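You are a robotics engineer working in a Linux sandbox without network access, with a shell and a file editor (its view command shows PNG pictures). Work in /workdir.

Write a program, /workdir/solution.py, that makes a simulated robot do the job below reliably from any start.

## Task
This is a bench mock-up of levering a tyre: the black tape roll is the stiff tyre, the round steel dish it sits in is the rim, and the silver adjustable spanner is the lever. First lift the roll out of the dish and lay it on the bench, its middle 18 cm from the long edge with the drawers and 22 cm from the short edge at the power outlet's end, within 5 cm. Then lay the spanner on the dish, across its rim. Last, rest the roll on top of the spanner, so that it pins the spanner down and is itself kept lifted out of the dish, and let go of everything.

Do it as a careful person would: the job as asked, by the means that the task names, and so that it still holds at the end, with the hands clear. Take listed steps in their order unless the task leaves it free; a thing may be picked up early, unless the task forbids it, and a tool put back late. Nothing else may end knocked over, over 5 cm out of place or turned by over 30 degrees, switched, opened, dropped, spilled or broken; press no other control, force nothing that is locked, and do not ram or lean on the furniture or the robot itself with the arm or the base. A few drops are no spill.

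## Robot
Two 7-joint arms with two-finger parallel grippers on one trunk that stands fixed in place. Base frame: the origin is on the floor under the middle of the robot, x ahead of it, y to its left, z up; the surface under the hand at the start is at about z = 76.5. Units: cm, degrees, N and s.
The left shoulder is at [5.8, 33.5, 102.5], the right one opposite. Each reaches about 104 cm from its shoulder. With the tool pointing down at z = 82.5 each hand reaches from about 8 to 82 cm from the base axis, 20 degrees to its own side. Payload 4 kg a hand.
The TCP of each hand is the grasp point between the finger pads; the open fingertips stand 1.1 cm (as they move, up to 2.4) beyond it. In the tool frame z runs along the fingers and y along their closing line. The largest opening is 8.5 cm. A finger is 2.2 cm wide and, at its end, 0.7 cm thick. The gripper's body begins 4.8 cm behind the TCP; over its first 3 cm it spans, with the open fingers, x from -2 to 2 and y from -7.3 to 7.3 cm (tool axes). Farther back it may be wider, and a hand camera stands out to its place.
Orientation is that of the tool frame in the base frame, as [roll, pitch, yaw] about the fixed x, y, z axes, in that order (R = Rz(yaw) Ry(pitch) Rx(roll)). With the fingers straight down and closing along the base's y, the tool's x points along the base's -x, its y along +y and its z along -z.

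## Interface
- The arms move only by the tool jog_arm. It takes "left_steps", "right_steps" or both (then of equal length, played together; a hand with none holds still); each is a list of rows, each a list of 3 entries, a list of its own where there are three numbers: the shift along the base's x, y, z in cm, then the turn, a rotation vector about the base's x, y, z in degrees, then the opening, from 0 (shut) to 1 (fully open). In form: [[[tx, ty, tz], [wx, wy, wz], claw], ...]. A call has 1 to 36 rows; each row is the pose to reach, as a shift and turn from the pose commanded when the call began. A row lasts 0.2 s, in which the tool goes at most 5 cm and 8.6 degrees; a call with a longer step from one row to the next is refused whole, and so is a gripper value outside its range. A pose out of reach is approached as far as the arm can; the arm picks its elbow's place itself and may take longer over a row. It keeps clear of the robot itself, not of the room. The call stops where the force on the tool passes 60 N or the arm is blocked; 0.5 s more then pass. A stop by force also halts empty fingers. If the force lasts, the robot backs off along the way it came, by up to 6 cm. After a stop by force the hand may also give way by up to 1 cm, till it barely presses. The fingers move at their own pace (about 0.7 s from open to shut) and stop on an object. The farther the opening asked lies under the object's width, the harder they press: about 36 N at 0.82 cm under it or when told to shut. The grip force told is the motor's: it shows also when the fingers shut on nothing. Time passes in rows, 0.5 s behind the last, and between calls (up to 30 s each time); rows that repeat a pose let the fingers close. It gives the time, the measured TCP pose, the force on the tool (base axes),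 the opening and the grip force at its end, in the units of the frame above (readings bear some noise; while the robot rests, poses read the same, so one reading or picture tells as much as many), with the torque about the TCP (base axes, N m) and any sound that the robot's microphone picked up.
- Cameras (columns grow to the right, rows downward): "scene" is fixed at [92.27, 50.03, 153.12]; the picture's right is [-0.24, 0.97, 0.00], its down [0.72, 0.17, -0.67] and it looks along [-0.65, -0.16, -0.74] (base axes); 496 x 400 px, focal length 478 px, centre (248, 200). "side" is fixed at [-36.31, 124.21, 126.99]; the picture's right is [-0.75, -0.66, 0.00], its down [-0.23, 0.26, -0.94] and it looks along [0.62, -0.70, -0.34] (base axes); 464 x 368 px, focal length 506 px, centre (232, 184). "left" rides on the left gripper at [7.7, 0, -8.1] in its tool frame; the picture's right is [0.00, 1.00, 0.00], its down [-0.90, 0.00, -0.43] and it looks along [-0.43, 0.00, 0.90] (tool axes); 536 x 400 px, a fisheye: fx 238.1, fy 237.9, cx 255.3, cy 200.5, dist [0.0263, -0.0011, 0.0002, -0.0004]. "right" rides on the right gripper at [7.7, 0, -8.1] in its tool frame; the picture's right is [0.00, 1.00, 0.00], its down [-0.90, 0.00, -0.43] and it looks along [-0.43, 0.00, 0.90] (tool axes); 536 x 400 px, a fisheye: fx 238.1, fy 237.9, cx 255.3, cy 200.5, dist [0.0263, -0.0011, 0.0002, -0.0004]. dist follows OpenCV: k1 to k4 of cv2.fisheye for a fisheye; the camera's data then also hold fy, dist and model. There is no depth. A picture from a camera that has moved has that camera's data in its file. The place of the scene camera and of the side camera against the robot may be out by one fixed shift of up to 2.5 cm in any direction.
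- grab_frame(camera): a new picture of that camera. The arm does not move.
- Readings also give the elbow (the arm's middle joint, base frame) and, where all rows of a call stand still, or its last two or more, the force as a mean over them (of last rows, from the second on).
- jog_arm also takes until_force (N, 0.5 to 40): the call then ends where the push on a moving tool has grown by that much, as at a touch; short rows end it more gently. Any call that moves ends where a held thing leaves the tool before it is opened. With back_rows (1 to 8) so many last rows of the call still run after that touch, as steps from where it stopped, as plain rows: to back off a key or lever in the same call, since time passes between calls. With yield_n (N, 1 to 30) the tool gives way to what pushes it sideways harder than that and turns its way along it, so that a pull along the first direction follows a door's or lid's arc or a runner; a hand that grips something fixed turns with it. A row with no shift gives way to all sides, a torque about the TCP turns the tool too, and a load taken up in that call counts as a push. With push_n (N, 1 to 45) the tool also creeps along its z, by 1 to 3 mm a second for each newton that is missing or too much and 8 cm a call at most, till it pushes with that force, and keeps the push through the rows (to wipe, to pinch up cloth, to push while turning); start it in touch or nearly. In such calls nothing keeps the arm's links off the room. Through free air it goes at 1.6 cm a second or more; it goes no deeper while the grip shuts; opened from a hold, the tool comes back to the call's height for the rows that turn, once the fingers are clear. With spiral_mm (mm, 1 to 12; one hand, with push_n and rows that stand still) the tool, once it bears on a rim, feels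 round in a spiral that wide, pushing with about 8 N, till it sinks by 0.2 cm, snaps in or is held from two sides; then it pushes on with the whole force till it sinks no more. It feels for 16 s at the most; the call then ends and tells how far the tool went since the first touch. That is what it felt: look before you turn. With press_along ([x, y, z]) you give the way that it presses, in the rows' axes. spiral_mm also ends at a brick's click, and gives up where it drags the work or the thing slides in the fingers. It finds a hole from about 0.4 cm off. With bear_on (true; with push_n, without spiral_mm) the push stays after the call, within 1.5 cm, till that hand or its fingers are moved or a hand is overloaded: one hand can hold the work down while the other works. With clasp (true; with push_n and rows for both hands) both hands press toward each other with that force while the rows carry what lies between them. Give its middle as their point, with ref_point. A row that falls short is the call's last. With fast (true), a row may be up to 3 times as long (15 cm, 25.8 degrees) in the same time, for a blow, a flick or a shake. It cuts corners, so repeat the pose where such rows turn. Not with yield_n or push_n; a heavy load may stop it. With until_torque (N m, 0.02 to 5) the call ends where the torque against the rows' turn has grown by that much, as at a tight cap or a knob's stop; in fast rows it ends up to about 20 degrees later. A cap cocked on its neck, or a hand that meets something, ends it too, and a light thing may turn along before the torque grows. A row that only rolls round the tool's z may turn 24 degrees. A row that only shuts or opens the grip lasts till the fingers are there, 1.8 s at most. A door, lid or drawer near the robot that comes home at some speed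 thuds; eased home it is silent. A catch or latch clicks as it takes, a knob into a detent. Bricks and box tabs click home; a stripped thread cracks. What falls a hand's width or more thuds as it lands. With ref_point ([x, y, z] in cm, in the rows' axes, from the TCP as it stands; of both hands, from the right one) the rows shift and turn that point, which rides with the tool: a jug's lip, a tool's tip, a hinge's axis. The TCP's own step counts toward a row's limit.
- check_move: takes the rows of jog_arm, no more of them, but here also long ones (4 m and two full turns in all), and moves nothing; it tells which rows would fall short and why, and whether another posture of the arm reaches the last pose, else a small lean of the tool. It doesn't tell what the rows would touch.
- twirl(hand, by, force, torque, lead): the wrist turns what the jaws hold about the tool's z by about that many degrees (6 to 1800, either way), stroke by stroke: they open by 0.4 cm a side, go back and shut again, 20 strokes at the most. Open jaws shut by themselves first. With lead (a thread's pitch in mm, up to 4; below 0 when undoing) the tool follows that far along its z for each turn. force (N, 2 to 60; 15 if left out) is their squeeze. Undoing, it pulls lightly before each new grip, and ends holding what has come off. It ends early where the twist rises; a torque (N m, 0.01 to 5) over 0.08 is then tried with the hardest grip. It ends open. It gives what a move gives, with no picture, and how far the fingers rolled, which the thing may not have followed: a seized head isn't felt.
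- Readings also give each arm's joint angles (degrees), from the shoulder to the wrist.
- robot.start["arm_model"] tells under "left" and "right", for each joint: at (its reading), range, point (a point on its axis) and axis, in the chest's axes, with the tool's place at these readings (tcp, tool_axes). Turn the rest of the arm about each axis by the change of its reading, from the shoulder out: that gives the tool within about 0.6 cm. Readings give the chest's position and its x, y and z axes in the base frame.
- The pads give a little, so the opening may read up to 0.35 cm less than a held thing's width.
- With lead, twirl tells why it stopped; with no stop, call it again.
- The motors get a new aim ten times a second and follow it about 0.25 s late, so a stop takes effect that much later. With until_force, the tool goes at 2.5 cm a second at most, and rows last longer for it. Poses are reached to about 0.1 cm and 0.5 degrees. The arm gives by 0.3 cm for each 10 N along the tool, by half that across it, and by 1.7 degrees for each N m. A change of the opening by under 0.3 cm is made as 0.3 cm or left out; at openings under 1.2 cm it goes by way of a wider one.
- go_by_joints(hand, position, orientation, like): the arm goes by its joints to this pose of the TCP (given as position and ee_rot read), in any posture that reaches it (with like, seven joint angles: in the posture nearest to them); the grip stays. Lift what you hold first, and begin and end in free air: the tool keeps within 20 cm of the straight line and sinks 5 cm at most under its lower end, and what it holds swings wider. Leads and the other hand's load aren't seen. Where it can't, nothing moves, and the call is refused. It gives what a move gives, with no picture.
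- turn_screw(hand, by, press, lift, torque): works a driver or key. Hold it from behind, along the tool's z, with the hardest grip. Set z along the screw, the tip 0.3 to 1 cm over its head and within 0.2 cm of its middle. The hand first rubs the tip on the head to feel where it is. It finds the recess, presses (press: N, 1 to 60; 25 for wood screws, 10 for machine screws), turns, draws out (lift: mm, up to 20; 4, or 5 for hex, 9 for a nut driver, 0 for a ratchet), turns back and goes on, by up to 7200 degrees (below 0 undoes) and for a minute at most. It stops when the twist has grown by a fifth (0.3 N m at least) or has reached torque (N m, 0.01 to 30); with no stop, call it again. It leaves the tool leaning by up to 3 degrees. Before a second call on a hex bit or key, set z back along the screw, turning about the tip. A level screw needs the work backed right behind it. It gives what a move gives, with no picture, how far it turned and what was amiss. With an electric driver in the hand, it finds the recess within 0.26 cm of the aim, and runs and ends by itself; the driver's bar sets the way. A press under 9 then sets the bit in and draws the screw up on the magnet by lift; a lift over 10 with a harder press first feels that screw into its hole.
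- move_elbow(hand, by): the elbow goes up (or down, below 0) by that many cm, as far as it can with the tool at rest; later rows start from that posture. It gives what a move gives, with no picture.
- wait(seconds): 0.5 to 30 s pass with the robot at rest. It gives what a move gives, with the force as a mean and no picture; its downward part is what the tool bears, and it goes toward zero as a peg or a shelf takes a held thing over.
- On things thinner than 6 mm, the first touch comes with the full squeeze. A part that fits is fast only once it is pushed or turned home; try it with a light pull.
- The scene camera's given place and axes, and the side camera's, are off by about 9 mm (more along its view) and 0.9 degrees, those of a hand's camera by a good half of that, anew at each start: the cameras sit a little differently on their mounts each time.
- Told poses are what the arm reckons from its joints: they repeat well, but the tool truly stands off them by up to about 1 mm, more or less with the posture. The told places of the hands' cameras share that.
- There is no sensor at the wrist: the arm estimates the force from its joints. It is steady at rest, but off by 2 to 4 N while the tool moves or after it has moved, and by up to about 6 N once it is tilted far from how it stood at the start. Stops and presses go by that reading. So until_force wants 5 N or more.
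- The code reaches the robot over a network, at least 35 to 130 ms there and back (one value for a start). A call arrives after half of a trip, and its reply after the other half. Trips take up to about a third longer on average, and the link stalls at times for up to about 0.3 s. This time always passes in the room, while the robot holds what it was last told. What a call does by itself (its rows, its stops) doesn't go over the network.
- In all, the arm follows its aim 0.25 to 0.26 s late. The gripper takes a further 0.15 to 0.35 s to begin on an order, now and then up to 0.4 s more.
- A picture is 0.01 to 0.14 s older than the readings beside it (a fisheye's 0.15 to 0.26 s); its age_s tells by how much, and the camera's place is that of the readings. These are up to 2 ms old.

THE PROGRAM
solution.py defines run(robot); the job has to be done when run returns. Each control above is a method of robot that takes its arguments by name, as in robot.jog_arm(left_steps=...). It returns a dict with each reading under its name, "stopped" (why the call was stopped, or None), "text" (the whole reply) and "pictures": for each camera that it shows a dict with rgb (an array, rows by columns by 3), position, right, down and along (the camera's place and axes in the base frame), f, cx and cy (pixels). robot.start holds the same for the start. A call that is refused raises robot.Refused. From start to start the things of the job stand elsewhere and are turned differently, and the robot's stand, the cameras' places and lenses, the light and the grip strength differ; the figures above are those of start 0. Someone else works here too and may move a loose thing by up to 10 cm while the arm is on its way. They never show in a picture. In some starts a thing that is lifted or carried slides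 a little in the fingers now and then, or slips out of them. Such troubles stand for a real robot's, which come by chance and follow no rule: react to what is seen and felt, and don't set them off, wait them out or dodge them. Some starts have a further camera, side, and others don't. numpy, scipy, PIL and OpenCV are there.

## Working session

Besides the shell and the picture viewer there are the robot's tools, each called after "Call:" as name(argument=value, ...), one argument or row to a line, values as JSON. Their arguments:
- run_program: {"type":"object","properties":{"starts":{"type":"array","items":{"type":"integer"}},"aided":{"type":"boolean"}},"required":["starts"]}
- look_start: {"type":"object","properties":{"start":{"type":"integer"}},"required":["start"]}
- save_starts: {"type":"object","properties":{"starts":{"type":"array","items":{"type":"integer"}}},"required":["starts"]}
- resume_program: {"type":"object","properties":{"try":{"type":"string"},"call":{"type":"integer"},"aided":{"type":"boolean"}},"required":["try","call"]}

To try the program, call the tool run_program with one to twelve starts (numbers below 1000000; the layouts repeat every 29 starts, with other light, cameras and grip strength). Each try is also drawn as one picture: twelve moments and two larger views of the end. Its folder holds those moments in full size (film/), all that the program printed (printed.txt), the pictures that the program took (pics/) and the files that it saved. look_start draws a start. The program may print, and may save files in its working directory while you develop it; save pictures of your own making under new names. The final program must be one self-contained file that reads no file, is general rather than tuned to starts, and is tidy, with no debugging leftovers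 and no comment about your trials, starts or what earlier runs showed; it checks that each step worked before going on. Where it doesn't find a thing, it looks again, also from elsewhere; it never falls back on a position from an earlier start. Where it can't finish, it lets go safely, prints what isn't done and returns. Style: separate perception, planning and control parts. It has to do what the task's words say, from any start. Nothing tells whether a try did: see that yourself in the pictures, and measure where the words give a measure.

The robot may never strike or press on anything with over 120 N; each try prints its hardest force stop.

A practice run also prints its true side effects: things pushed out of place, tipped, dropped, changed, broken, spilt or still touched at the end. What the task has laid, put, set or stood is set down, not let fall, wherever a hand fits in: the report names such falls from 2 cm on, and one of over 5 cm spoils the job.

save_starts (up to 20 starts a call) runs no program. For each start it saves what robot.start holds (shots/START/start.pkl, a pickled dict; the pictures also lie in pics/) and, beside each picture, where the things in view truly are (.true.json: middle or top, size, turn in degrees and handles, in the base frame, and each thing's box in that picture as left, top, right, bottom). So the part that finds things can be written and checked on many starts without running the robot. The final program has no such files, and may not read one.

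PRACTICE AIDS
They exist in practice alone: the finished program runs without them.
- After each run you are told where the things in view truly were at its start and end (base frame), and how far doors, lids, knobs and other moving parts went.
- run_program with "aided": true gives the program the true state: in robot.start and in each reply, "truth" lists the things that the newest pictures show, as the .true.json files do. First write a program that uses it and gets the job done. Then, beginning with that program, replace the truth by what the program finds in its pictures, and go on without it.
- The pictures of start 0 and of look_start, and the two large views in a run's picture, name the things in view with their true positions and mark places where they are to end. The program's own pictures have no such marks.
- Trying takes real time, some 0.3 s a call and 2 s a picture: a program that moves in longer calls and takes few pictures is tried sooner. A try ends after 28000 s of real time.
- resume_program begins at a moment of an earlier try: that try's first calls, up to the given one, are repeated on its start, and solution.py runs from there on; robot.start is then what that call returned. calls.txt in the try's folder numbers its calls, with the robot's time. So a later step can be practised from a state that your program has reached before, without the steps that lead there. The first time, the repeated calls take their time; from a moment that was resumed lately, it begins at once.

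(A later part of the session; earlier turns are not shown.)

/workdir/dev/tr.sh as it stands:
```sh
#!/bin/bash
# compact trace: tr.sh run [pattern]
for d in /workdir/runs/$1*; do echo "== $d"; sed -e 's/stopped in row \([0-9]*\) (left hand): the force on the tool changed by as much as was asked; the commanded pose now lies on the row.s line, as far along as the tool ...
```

```bash
cd /workdir; dev/tr.sh 023_start13 | grep -v 'still roll True\|survey' | sed -n 8,62p | cut -c1-190
```

```text
held <[65.57 -3.65 81.95] y-0.2 l0.5 s0.76> w 1.68 TRUE [65.5, -3.7, 83.2] y-135.0 t0 pic 14
held <[ 47.69 -17.62 77.57] y-18.0 l1.5 s0.84> w 1.64 TRUE [47.6, -17.6, 78.8] y-155.0 t2 pic 15
STOP touch row 14 <[ 44.12 -20.52 79.79] [-50. 0. 0.]> 1.64
lower <[ 44.11 -20.54 79.79] [-50. -0. 0.]> [0.01 0.02 0. ] 1.20 1.60 2.40 w 1.64
t110 locate roll <[ 47.7 -17.6 76.5] y0.0 l0.0 s0.74> TRUE [47.6, -17.6, 77.7] y-155.0 t0 pic 16
t115 locate spanner <[75.66 28.73 76.5 ] y-158.6 l0.0 s0.74> TRUE [75.6, 28.8, 77.3] y-159.0 t0 pic 18
t120 locate dish <[65.13 -4.12 76.5 ] y0.0 l0.0 s0.79> TRUE [65.1, -4.2, 78.6] y-134.0 t0 pic 19
t123 locate spanner <[75.65 28.73 76.5 ] y-158.7 l0.0 s0.78> TRUE [75.6, 28.8, 77.3] y-159.0 t0 pic 20
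grip <[75.35 28.62 79.11] [21. 10. -0.]> o3.9 True local [0.32 0. 2.61] skew 0.00
still spanner True <[75.57 28.64 76.5 ] y-158.5 l0.0 s0.78> <[75.56 28.64 76.5 ] y-158.5 l0.0 s0.79> TRUE [75.6, 28.8, 77.3] y-159.0 t0 pic 21
shut 2.11 19.60 [0. 0.05 0.07]
still spanner True <[75.68 28.64 76.5 ] y-158.5 l0.0 s0.67> <[75.68 28.64 76.5 ] y-158.5 l0.0 s0.71> TRUE [75.6, 28.8, 77.3] y-159.0 t0 pic 22
STOP stopped in row 6 (left hand): the held thing left the tool; the commanded pose is now the measured one <[75.39 28.56 83.26] [21. 10. -0.]> 0.00
LET GO
t153 locate roll <[ 47.72 -17.59 76.5 ] y0.0 l0.0 s0.74> TRUE [47.6, -17.6, 77.7] y-155.0 t0 pic 23
t158 locate spanner <[75.58 28.93 76.5 ] y-159.1 l0.0 s0.76> TRUE [75.5, 29.0, 77.3] y-159.0 t0 pic 24
t163 locate dish <[65.13 -4.11 76.5 ] y0.0 l0.0 s0.77> TRUE [65.1, -4.2, 78.6] y-134.0 t0 pic 25
t166 locate spanner <[75.56 28.93 76.5 ] y-159.1 l0.0 s0.78> TRUE [75.5, 29.0, 77.3] y-159.0 t0 pic 26
grip <[75.26 28.81 79.11] [21. 10. -0.]> o3.9 True local [0.32 0. 2.61] skew 0.00
still spanner True <[75.5 28.81 76.5 ] y-159.0 l0.0 s0.77> <[75.49 28.81 76.5 ] y-159.0 l0.0 s0.80> TRUE [75.5, 29.0, 77.3] y-159.0 t0 pic 27
shut 2.11 19.60 [-0. 0.03 0.01]
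still spanner True <[75.51 28.82 76.5 ] y-158.9 l0.0 s0.70> <[75.53 28.82 76.5 ] y-158.9 l0.0 s0.71> TRUE [75.5, 29.0, 77.3] y-159.0 t0 pic 28
STOP stopped in row 5 (left hand): the held thing left the tool; the commanded pose is now the measured one <[75.25 28.75 82.75] [21. 10. 0.]> 0.00
LET GO
t196 locate roll <[ 47.69 -17.57 76.5 ] y0.0 l0.0 s0.74> TRUE [47.6, -17.6, 77.7] y-155.0 t0 pic 29
t201 locate spanner <[75.57 29.1 76.5 ] y-157.4 l0.0 s0.76> TRUE [75.5, 29.1, 77.3] y-157.0 t0 pic 30
t206 locate dish <[65.13 -4.14 76.5 ] y0.0 l0.0 s0.80> TRUE [65.1, -4.2, 78.6] y-134.0 t0 pic 31
t209 locate spanner <[75.6 29.07 76.5 ] y-157.4 l0.0 s0.80> TRUE [75.5, 29.1, 77.3] y-157.0 t0 pic 32
grip <[75.3 28.94 79.11] [23. 10. -0.]> o3.9 True local [ 0.32 -0. 2.61] skew 0.00
still spanner True <[75.52 29.01 76.5 ] y-157.3 l0.0 s0.82> <[75.52 29.01 76.5 ] y-157.3 l0.0 s0.84> TRUE [75.5, 29.1, 77.3] y-157.0 t0 pic 33
shut 2.11 19.80 [-0.04 0.01 -0.02]
still spanner True <[75.58 28.97 76.5 ] y-157.3 l0.0 s0.69> <[75.56 28.96 76.5 ] y-157.3 l0.0 s0.72> TRUE [75.5, 29.1, 77.3] y-158.0 t0 pic 34
STOP stopped in row 5 (left hand): the held thing left the tool; the commanded pose is now the measured one <[75.26 28.95 82.96] [22. 10. -0.]> 0.00
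LET GO
t238 locate roll <[ 47.72 -17.59 76.5 ] y0.0 l0.0 s0.74> TRUE [47.6, -17.6, 77.7] y-155.0 t0 pic 35
t243 locate spanner <[75.81 29.05 76.5 ] y-155.4 l0.0 s0.77> TRUE [75.7, 29.1, 77.3] y-155.0 t0 pic 36
t248 locate dish <[65.12 -4.1 76.5 ] y0.0 l0.0 s0.77> TRUE [65.1, -4.2, 78.6] y-134.0 t0 pic 37
t251 locate spanner <[75.79 29.05 76.5 ] y-155.4 l0.0 s0.78> TRUE [75.7, 29.1, 77.3] y-155.0 t0 pic 38
grip <[75.5 28.92 79.11] [25. 10. -0.]> o3.9 True local [ 0.32 -0. 2.61] skew 0.00
still spanner True <[75.76 28.98 76.5 ] y-155.3 l0.0 s0.83> <[75.77 28.98 76.5 ] y-155.3 l0.0 s0.82> TRUE [75.7, 29.1, 77.3] y-155.0 t0 pic 39
shut 2.11 19.80 [0.05 0.02 0. ]
still spanner True <[75.79 28.92 76.5 ] y-155.2 l0.0 s0.69> <[75.79 28.92 76.5 ] y-155.2 l0.0 s0.73> TRUE [75.7, 29.1, 77.3] y-155.0 t0 pic 40
held <[75.76 28.94 81.9 ] y-155.2 l0.4 s0.68> w 2.11 TRUE [75.7, 29.1, 82.7] y-155.0 t0 pic 41
held <[65.66 -4.48 81.98] y148.8 l22.4 s0.48> w 2.11 TRUE [65.7, -4.3, 82.1] y148.0 t29 pic 42
still dish False <[64.95 -3.86 76.5 ] y0.0 l0.0 s0.09> <[ 64.93 -11.66 76.5 ] y0.0 l0.0 s0.67> TRUE [65.0, -11.6, 78.6] y-117.0 t0 pic 42
LET GO
t297 locate roll <[ 47.69 -17.57 76.5 ] y0.0 l0.0 s0.75> TRUE [47.6, -17.6, 77.7] y-155.0 t0 pic 43
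t302 locate spanner <[76.23 29.37 76.5 ] y-156.0 l0.0 s0.77> TRUE [76.1, 29.4, 77.3] y-156.0 t0 pic 44
t308 locate dish <[ 65.11 -11.49 76.5 ] y0.0 l0.0 s0.79> TRUE [65.0, -11.6, 78.6] y-117.0 t0 pic 46
t312 locate spanner <[76.2 29.36 76.5 ] y-155.9 l0.0 s0.79> TRUE [76.1, 29.4, 77.3] y-156.0 t0 pic 47
grip <[75.75 29.16 79.18] [24. 18. -0.]> o3.9 True local [0.5 0. 2.68] skew 0.00
still spanner True <[76.15 29.34 76.5 ] y-155.8 l0.0 s0.84> <[76.15 29.34 76.5 ] y-155.8 l0.0 s0.86> TRUE [76.1, 29.4, 77.3] y-156.0 t0 pic 48
shut 2.09 19.30 [ 0.03 -0.04 0.04]
still spanner True <[76.17 29.23 76.5 ] y-156.1 l0.0 s0.77> <[76.17 29.23 76.5 ] y-156.1 l0.0 s0.77> TRUE [76.2, 29.4, 77.3] y-156.0 t0 pic 49
held <[76.09 29.28 81.89] y-156.0 l0.1 s0.71> w 2.09 TRUE [76.1, 29.4, 82.7] y-156.0 t0 pic 50
```

View /workdir/runs/023_start13/film.png

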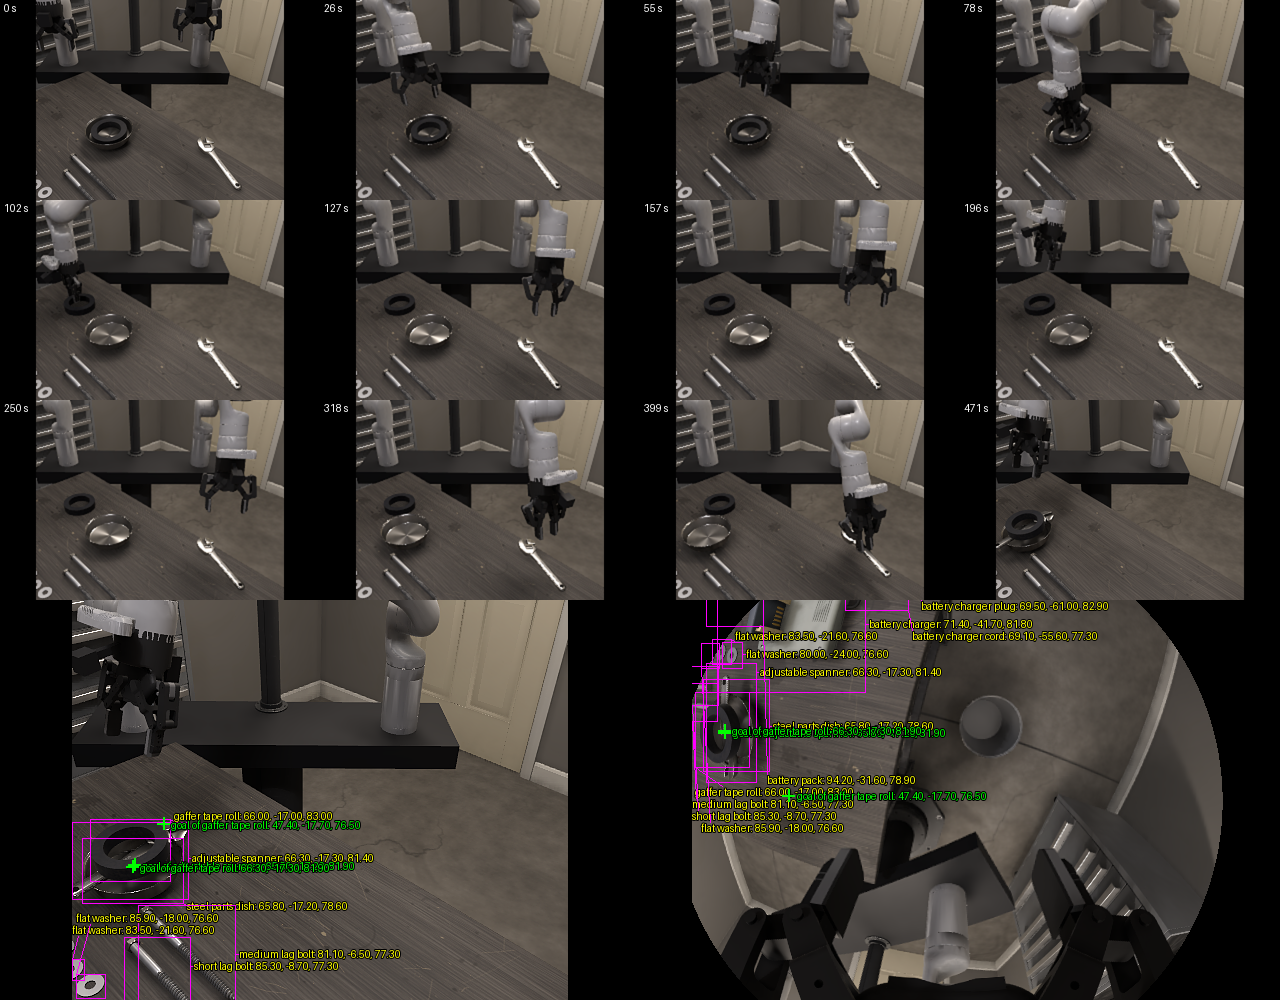

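```bash
cd /workdir; ls; cat mk.sh; wc -l src/*; cat src/00_head*; cat src/40_job*
```

```text
__pycache__
backup_v1.py
dev
mk.sh
mont.py
pics
runs
shots
solution.py
src
start0
summ.py
t.py
v
zoom.py
#!/bin/bash
cd /workdir; cat src/00_head.py src/10_see.py src/20_plan.py src/30_ctrl.py src/40_job.py "$@" > solution.py; python3 -m py_compile solution.py && echo built $(wc -l < solution.py)
  162 src/00_head.py
  398 src/10_see.py
  212 src/20_plan.py
  134 src/30_ctrl.py
  270 src/40_job.py
 1176 total
"""Lift the tape roll out of the dish, lay the spanner across the dish, rest the roll on the spanner.

Parts: known sizes, geometry, perception, planning, control, and the job that ties them together.
Units are cm, degrees and N; places are in the robot's base frame.
"""
import contextlib
import copy
import math
from dataclasses import dataclass, replace

import cv2
import numpy as np
import scipy.fft
from scipy.optimize import least_squares
from scipy.spatial.transform import Rotation

# ======================================================================================
# Known sizes
# ======================================================================================

BENCH_Z = 76.5
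REST_FROM_FRONT, REST_FROM_END = 18.0, 22.0     # where the roll is to be laid on the bench

ROLL_OUTER, ROLL_INNER, ROLL_HEIGHT = 5.6, 3.8, 2.4
ROLL_GRIP_RADIUS, ROLL_GRIP_WIDTH = 4.62, 1.96  # middle and width of the wall between flat pads

DISH_RADIUS, DISH_HEIGHT, DISH_FLOOR = 7.68, 4.2, 1.4
DISH_SLACK = 0.57       # how far a centred roll can slide in the dish

HANDLE_WIDTH, HEAD_HEIGHT = 2.2, 1.5
SPANNER_SEAT = 0.5      # the point of the spanner's axis that goes over the dish's middle
STACK_HEIGHT = 1.1      # of the roll's underside, at its middle, over the spanner's
STACK_SLOPE = 3.0       # of the roll when it bridges the thick head and the thin handle

FULL_OPENING = 8.5
WRIST_TO_TCP = 31.0
CAMERA_AT = np.array([7.7, 0.0, -8.1])          # hand camera in the tool frame
CAMERA_PITCH = 25.5                             # it looks straight down at this tilt of the tool

UP = np.array([0.0, 0.0, 1.0])


class Setback(Exception):
    """A step did not work; the job takes a new look and tries again."""


class Unreachable(Setback):
    """The arm has no pose for what is asked."""


# ======================================================================================
# Geometry
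# ======================================================================================

def wrap(angle):
    return (angle + 180.0) % 360.0 - 180.0


def heading(yaw):
    """Level unit vector(s) at this yaw."""
    yaw = np.radians(yaw)
    return np.stack([np.cos(yaw), np.sin(yaw), np.zeros_like(yaw)], -1)


def yaw_of(vector):
    vector = np.asarray(vector)
    return np.degrees(np.arctan2(vector[..., 1], vector[..., 0]))


def at_height(point, z):
    return np.array([point[0], point[1], z], float)


def level_gap(a, b):
    return np.linalg.norm((np.asarray(a) - b)[..., :2], axis=-1)


def turn_matrix(vector):
    return Rotation.from_rotvec(vector, degrees=True).as_matrix()


def tool_axes(yaw, tilt, bank=0.0):
    """Tool frame(s): camera side towards yaw, fingers leaning that way by tilt from straight down."""
    angles = np.stack(np.broadcast_arrays(yaw, -np.asarray(tilt), 180.0 + np.asarray(bank)), -1)
    return Rotation.from_euler("ZYX", angles, degrees=True).as_matrix()


@dataclass(frozen=True)
class Frame:
    """A place and three axes (the columns of the matrix)."""
    at: np.ndarray
    axes: np.ndarray

    @classmethod
    def level(cls, at, yaw=0.0, **more):
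        return cls(np.array(at, float), turn_matrix(yaw * UP), **more)

    @property
    def yaw(self):
        return float(yaw_of(self.axes[:, 0]))

    @property
    def lean(self):
        return math.degrees(math.acos(min(1.0, abs(self.axes[2, 2]))))

    def point(self, x=0.0, y=0.0, z=0.0):
        return self.at + np.stack(np.broadcast_arrays(x, y, z), -1) @ self.axes.T

    def local(self, points):
        return (points - self.at) @ self.axes

    def shifted(self, by):
        return replace(self, at=self.at + by)

    def raised(self, by):
        return self.shifted(by * UP)

    def nudged(self, change):
        """Shifted by change[:3] and turned by the rotation vector change[3:], both in its own axes."""
        return replace(self, at=self.point(*change[:3]), axes=self.axes @ turn_matrix(change[3:]))

    def carried(self, source, target):
        """Where this frame goes when it rides on another that moves from source to target."""
        return replace(self, at=target.point(*source.local(self.at)), axes=target.axes @ source.axes.T @ self.axes)


def tool_angles(pose):
    """Yaw, tilt and bank of a pose of the tool, as tool_axes takes them."""
    yaw, pitch, bank = Rotation.from_matrix(pose.axes * [1.0, -1.0, -1.0]).as_euler("ZYX", degrees=True)
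    return np.array([yaw, -pitch, bank])


def stretch(shoulder, at, axes):
    """How far from the shoulder the wrist is at these poses of the tool."""
    return np.linalg.norm(at - WRIST_TO_TCP * axes[..., 2] - shoulder, axis=-1)


def finger_length(opening):
    """How far the fingertips stand beyond the TCP; they swing out on links as the jaws shut."""
    return math.sqrt(5.715 ** 2 - (opening / 2 - 0.49) ** 2) - 3.33


def hand_outline(opening):
    """Outermost points of the hand in the tool frame: fingertips first (4), then the rest."""
    tip, half = finger_length(opening), opening / 2
    pairs = [(1.1, half + 0.7, tip), (1.1, half + 1.1, tip - 2.0), (1.4, half + 2.0, tip - 4.3),
             (2.0, min(half + 4.5, 7.3), -4.8), (6.0, 2.5, -8.0), (3.3, 3.3, -13.0)]
    points = [(sx * x, sy * y, z) for x, y, z in pairs for sx in (-1, 1) for sy in (-1, 1)]
    return np.array(points + [(10.0, -2.0, -8.0), (10.0, 2.0, -8.0)])


def hand_hulls(opening):
    """Convex pieces, in the tool frame, that together cover what the hand camera sees of the hand."""
    tip, half = finger_length(opening), opening / 2
    pieces = [[(1.2, half - 0.1, half + 0.9, tip + 0.1), (1.2, half - 0.1, half + 1.8, tip - 3.8)],
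              [(1.5, half, half + 2.6, tip - 3.6), (2.0, 0.6, 2.2, -7.5)],
              [(1.5, half + 1.0, half + 3.2, tip - 3.8), (1.5, half + 2.5, half + 5.0, tip - 8.0)],
              [(3.2, 0.0, 4.0, -6.5), (3.2, 0.0, 4.0, -9.0)]]
    return [np.array([(sx * x, sy * y, z) for x, near, far, z in piece for sx in (-1, 1) for y in (near, far)])
            for piece in pieces for sy in (-1, 1)]


# ======================================================================================
# Looking around
# ======================================================================================

class Lookout:
    """Takes the hand camera to where things are, and keeps what was last seen of them."""

    def __init__(self, robot, arm, planner):
        self.robot, self.arm, self.planner = robot, arm, planner
        self.mount = np.zeros(6)
        self.known = {}

    def look(self):
        view = View(self.robot.grab_frame(camera=self.arm.hand)["pictures"][self.arm.hand])
        view.camera.remount(self.mount)
        return view.without(*[self.arm.pose.point(*hull.T) for hull in hand_hulls(self.arm.opening)])

    def look_at(self, target, distance, turn=0.0, slant=0.0):
        self.arm.travel(self.planner.view(target, distance, turn, slant))
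        self.arm.set_opening(FULL_OPENING)
        return self.look()

    def places_to_try(self, kind):
        """Where it was last seen; what the fixed cameras suggest; then all round."""
        if kind in self.known:
            yield self.known[kind].at
        landmark = self.known.get(kind) or self.known.get(DISH)
        middle = at_height(landmark.at if landmark else self.arm.shoulder + [50.0, -15.0, 0.0], BENCH_Z)
        for camera in ("scene", "side"):
            if camera in self.robot.start["pictures"]:
                view = View(self.robot.grab_frame(camera=camera)["pictures"][camera])
                for guess in search(view, kind.shapes[0], middle, 50.0, kind.yaws, apart=12.0):
                    if level_gap(guess.at, self.arm.shoulder) < 105.0:
                        yield guess.at
        for yaw in range(0, 360, 60):
            yield middle + 22.0 * heading(self.planner.outward(middle) + yaw)

    def locate(self, kind):
        """Finds a thing and measures it from right above; gives the thing and that view."""
        hidden = self.known[ROLL].hulls if kind is not ROLL and ROLL in self.known else []
        for place in self.places_to_try(kind):
            for _ in range(3):
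                try:
                    view = self.look_at(at_height(place, max(place[2], BENCH_Z + 2.0) + 1.0), 24.0).without(*hidden)
                except Unreachable:
                    break
                thing = find(view, kind, place, 16.0)
                unmoved = kind in self.known and level_gap(thing.at, self.known[kind].at) < 0.7
                if level_gap(thing.at, place) < 4.0 and thing.score > (0.6 if unmoved else 1.0) * kind.least_score:
                    self.known[kind] = thing
                    return thing, view
                if level_gap(thing.at, place) < 4.0 or thing.score < 0.8 * kind.least_score:
                    break
                place = thing.at
        raise Setback(f"the {kind.name} is not to be seen")

    def survey(self):
        """Measures the camera's mount on the roll in the dish, then finds the bench's corner."""
        spot = at_height(self.locate(ROLL)[0].at, BENCH_Z)
        roll = Thing.level(spot + DISH_FLOOR * UP, edges=ROLL_EDGES)
        views = [self.look_at(roll.point(z=ROLL_HEIGHT), *way) for way in ((20, 60), (20, -60), (20, 0, -20), (31,))]
        mount, roll = mount_offset(views, roll)
        if roll.score < 0.35:
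            raise Setback("the views of the roll do not agree")
        self.mount = mount
        self.known = {ROLL: roll, DISH: Thing.level(at_height(roll.at, BENCH_Z), edges=DISH_EDGES)}
        frame, views = bench_frame(views, spot), views[-1:]
        for along, back in ((18.0, -8.0), (34.0, -8.0), (44.0, -4.0), (28.0, -16.0)):
            views.append(self.look_at(frame.point(along, back), 42.0))
            corner = bench_corner(views, frame)
            if len(views) > 2 and corner.score > 0.35:
                return corner
        raise Setback("the bench's corner is not to be seen")


# ======================================================================================
# The job
# ======================================================================================

@dataclass
class Load:
    """A thing in the fingers, as it was measured with the hand at a given pose."""
    kind: Kind
    thing: Thing
    hand: Frame
    taken_from: Frame   # the hand's pose over the place where it lay

    def at(self, hand):
        return self.thing.carried(self.hand, hand)

    def foot(self, hand):
        """The frame of the thing that is to come onto its seat."""
        return self.at(hand).nudged([SPANNER_SEAT if self.kind is SPANNER else 0.0, 0, 0, 0, 0, 0])


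class Job:
    """Looks, does the first step that is still open, and looks again."""

    ROUNDS = 16
    HOVER = 1.3     # clearance of a carried thing, and its height at the last look before it is set down
    STEPS = ("lay the roll on the bench", "lay the spanner across the dish", "rest the roll on the spanner")

    def __init__(self, robot):
        self.arm, self.spare_arm = Arm(robot, "left"), Arm(robot, "right")
        self.planner = Planner(self.arm.shoulder)
        self.lookout = Lookout(robot, self.arm, self.planner)
        self.rest = None            # the roll's place on the bench
        self.steps_done = 0
        self.set_by_hand = set()    # things that were set down, and have not been lifted or lost since
        self.load = None

    @property
    def known(self):
        return self.lookout.known

    def run(self):
        for _ in range(self.ROUNDS):
            try:
                if self.advance():
                    break
            except Setback as setback:
                print(f"Setback: {setback}.")
                self.let_go()
        with contextlib.suppress(Setback):
            self.arm.rise_to(BENCH_Z + 24.0)
        open_steps = self.STEPS[self.steps_done:]
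        print("Not done: " + "; ".join(open_steps) + "." if open_steps else "Done.")

    def advance(self):
        """Checks the steps in their order and does the first that does not hold; tells whether all hold."""
        if self.rest is None:
            self.spare_arm.travel(Frame(self.spare_arm.shoulder + [34.0, -18.5, 5.5], tool_axes(-29.0, 0.0)))
            self.rest = rest_seat(self.lookout.survey())
        self.steps_done = min(self.steps_done, 1)
        roll, _ = self.lookout.locate(ROLL)
        if not self.steps_done and not (ROLL in self.set_by_hand and lies_at(roll, self.rest)):
            self.lookout.locate(DISH)
            self.transfer(ROLL, self.rest)
            return False
        self.steps_done = 1
        spanner, _ = self.lookout.locate(SPANNER)
        if not (SPANNER in self.set_by_hand and lies_across(spanner, self.known[DISH])):
            dish, _ = self.lookout.locate(DISH)
            if in_the_way(roll, dish, spanner):
                self.transfer(ROLL, self.rest)
            else:
                self.transfer(SPANNER, rim_seat(dish), DISH)
            return False
        self.steps_done = 2
        if not (ROLL in self.set_by_hand and rests_on(roll, spanner)):
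            self.transfer(ROLL, stack_seat(spanner), SPANNER)
            return False
        self.steps_done = 3
        return True

    def transfer(self, kind, seat, support=None):
        """Picks a thing up and sets it on a seat, which the support, if there is one, provides."""
        thing = self.pick(kind, seat)
        self.set_by_hand.discard(kind)
        clearance = max(other.highest for key, other in self.known.items() if key is not kind) + self.HOVER
        taken = self.arm.pose
        lifted = taken.raised(max(clearance - thing.lowest, 2.0))
        self.load = Load(kind, thing, taken, lifted)
        self.carry_to(lifted, step=0.8)
        self.measure_load()
        yaw = self.planner.outward(seat.at)
        if support is SPANNER:
            yaw += wrap(2.0 * (seat.yaw - yaw)) / 2.0   # the fingers take the roll's side that is clear of the spanner
        down = self.planner.set_down(self.arm.pose, self.load.foot(self.arm.pose), seat, yaw)
        self.carry_to(down.raised(clearance - seat.at[2]), step=1.5)
        self.carry_to(down.raised(self.HOVER), step=1.0)
        view = self.measure_load().without(*self.load.thing.hulls)
        if support and not is_still_there(view, support, self.known[support]):
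            raise Setback(f"the {support.name} is no longer where it was")
        self.lower(self.planner.set_down(self.arm.pose, self.load.foot(self.arm.pose), seat, self.arm.pose.yaw))
        self.release(room=1.8)
        self.set_by_hand.add(kind)

    def pick(self, kind, seat):
        """Shuts the fingers on a thing in a grip that can carry it, and gives the thing."""
        for _ in range(8):
            thing, from_above = self.lookout.locate(kind)
            grip = self.plan_grip(kind, seat)
            self.arm.set_opening(grip.opening)
            if self.arm.travel(grip.path[0], touch=12.0):
                raise Setback(f"the hand met something above the {kind.name}")
            close = self.lookout.look()
            if not is_still_there(close, kind, thing):
                continue
            self.known[kind] = seen = fit([from_above, close], thing, kind.play(thing))
            self.shut_on(kind, [pose.carried(thing, seen) for pose in grip.path[1:]])
            if grip.sound and self.arm.holding and is_still_there(self.lookout.look(), kind, seen):
                return seen
            if not grip.sound and self.arm.holding:
                self.drag_to(self.planner.better_lie(self.arm.pose, seen))
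            self.release(room=2.0)
        raise Setback(f"the {kind.name} does not come to lie so that it can be taken")

    def plan_grip(self, kind, seat):
        dish, thing = self.known[DISH], self.known[kind]
        others = [other.outline for key, other in self.known.items() if key not in (kind, DISH)]
        obstacles = np.vstack([np.empty((0, 3)), *others])
        if kind is ROLL:
            return self.planner.roll_grip(thing, dish, obstacles, seat.at)
        return self.planner.spanner_grip(thing, dish, obstacles)

    def shut_on(self, kind, path):
        for pose in path:
            step = min(0.5, np.linalg.norm(pose.at - self.arm.pose.at) / 4.0)
            if self.arm.move(pose, max(step, 0.1), touch=10.0) and np.linalg.norm(self.arm.pose.at - path[-1].at) > 0.4:
                self.planner.shunned.append(path[-1])
                raise Setback(f"the fingers met something on their way to the {kind.name}")
        self.arm.set_opening(0.0)

    def drag_to(self, pose):
        """Moves what the fingers pinch, with its weight just off the bench."""
        for goal, step in ((self.arm.pose.raised(0.5), 0.15), (pose.raised(0.5), 0.5), (pose, 0.15)):
            self.arm.move(goal, step, touch=12.0)

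    def carry_to(self, pose, step):
        if np.linalg.norm(pose.at - self.arm.pose.at) > 0.3:
            self.arm.move(pose, step)
        if not self.arm.holding:
            raise Setback("the fingers lost what they held")

    def measure_load(self):
        """Finds out how the thing now sits in the fingers; gives the view."""
        view, hand = self.lookout.look(), self.arm.pose
        seen = find_held(view, self.load.kind, self.load.at(hand), hand)
        if seen.score < 0.7 * self.load.kind.least_score:
            raise Setback(f"the {self.load.kind.name} does not sit in the fingers as it should")
        self.load = replace(self.load, thing=seen, hand=hand)
        return view

    def lower(self, down):
        """Lowers the load till it is felt to stand, which has to be at about the expected pose."""
        self.carry_to(down.raised(0.9), step=0.4)
        for force in (5.0, 7.0):
            if not self.arm.move(down.raised(-1.3), step=0.12, touch=force):
                raise Setback(f"the {self.load.kind.name} met nothing to rest on")
            early = self.arm.pose.at[2] - down.at[2]
            if early < 0.4:
                break
        if early > 0.8:
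            raise Setback(f"the {self.load.kind.name} met something above its place")

    def release(self, room):
        """Opens the fingers by so much and lifts the hand off."""
        if self.load:
            self.known[self.load.kind], self.load = self.load.at(self.arm.pose), None
        if self.arm.claw == 0.0:
            self.arm.set_opening(min(max(self.arm.opening, HANDLE_WIDTH) + room, FULL_OPENING))
        self.arm.rise_to(min(self.arm.pose.at[2] + 5.0, BENCH_Z + 13.0))

    def let_go(self):
        """After a setback: puts a held thing back, or else down where it is, and frees the hand."""
        if self.load and self.arm.holding:
            with contextlib.suppress(Setback):
                self.arm.rise_to(self.load.taken_from.at[2])
                self.carry_to(self.load.taken_from.raised(max(self.arm.pose.at[2] - self.load.taken_from.at[2], 0.0)), 1.5)
        if self.load and self.arm.holding:
            with contextlib.suppress(Setback):
                drop = self.load.at(self.arm.pose).lowest - BENCH_Z
                self.arm.move(self.arm.pose.raised(-drop - 0.8), step=0.2, touch=6.0)
        with contextlib.suppress(Setback):
            self.release(room=0.7)


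def run(robot):
    Job(robot).run()
```

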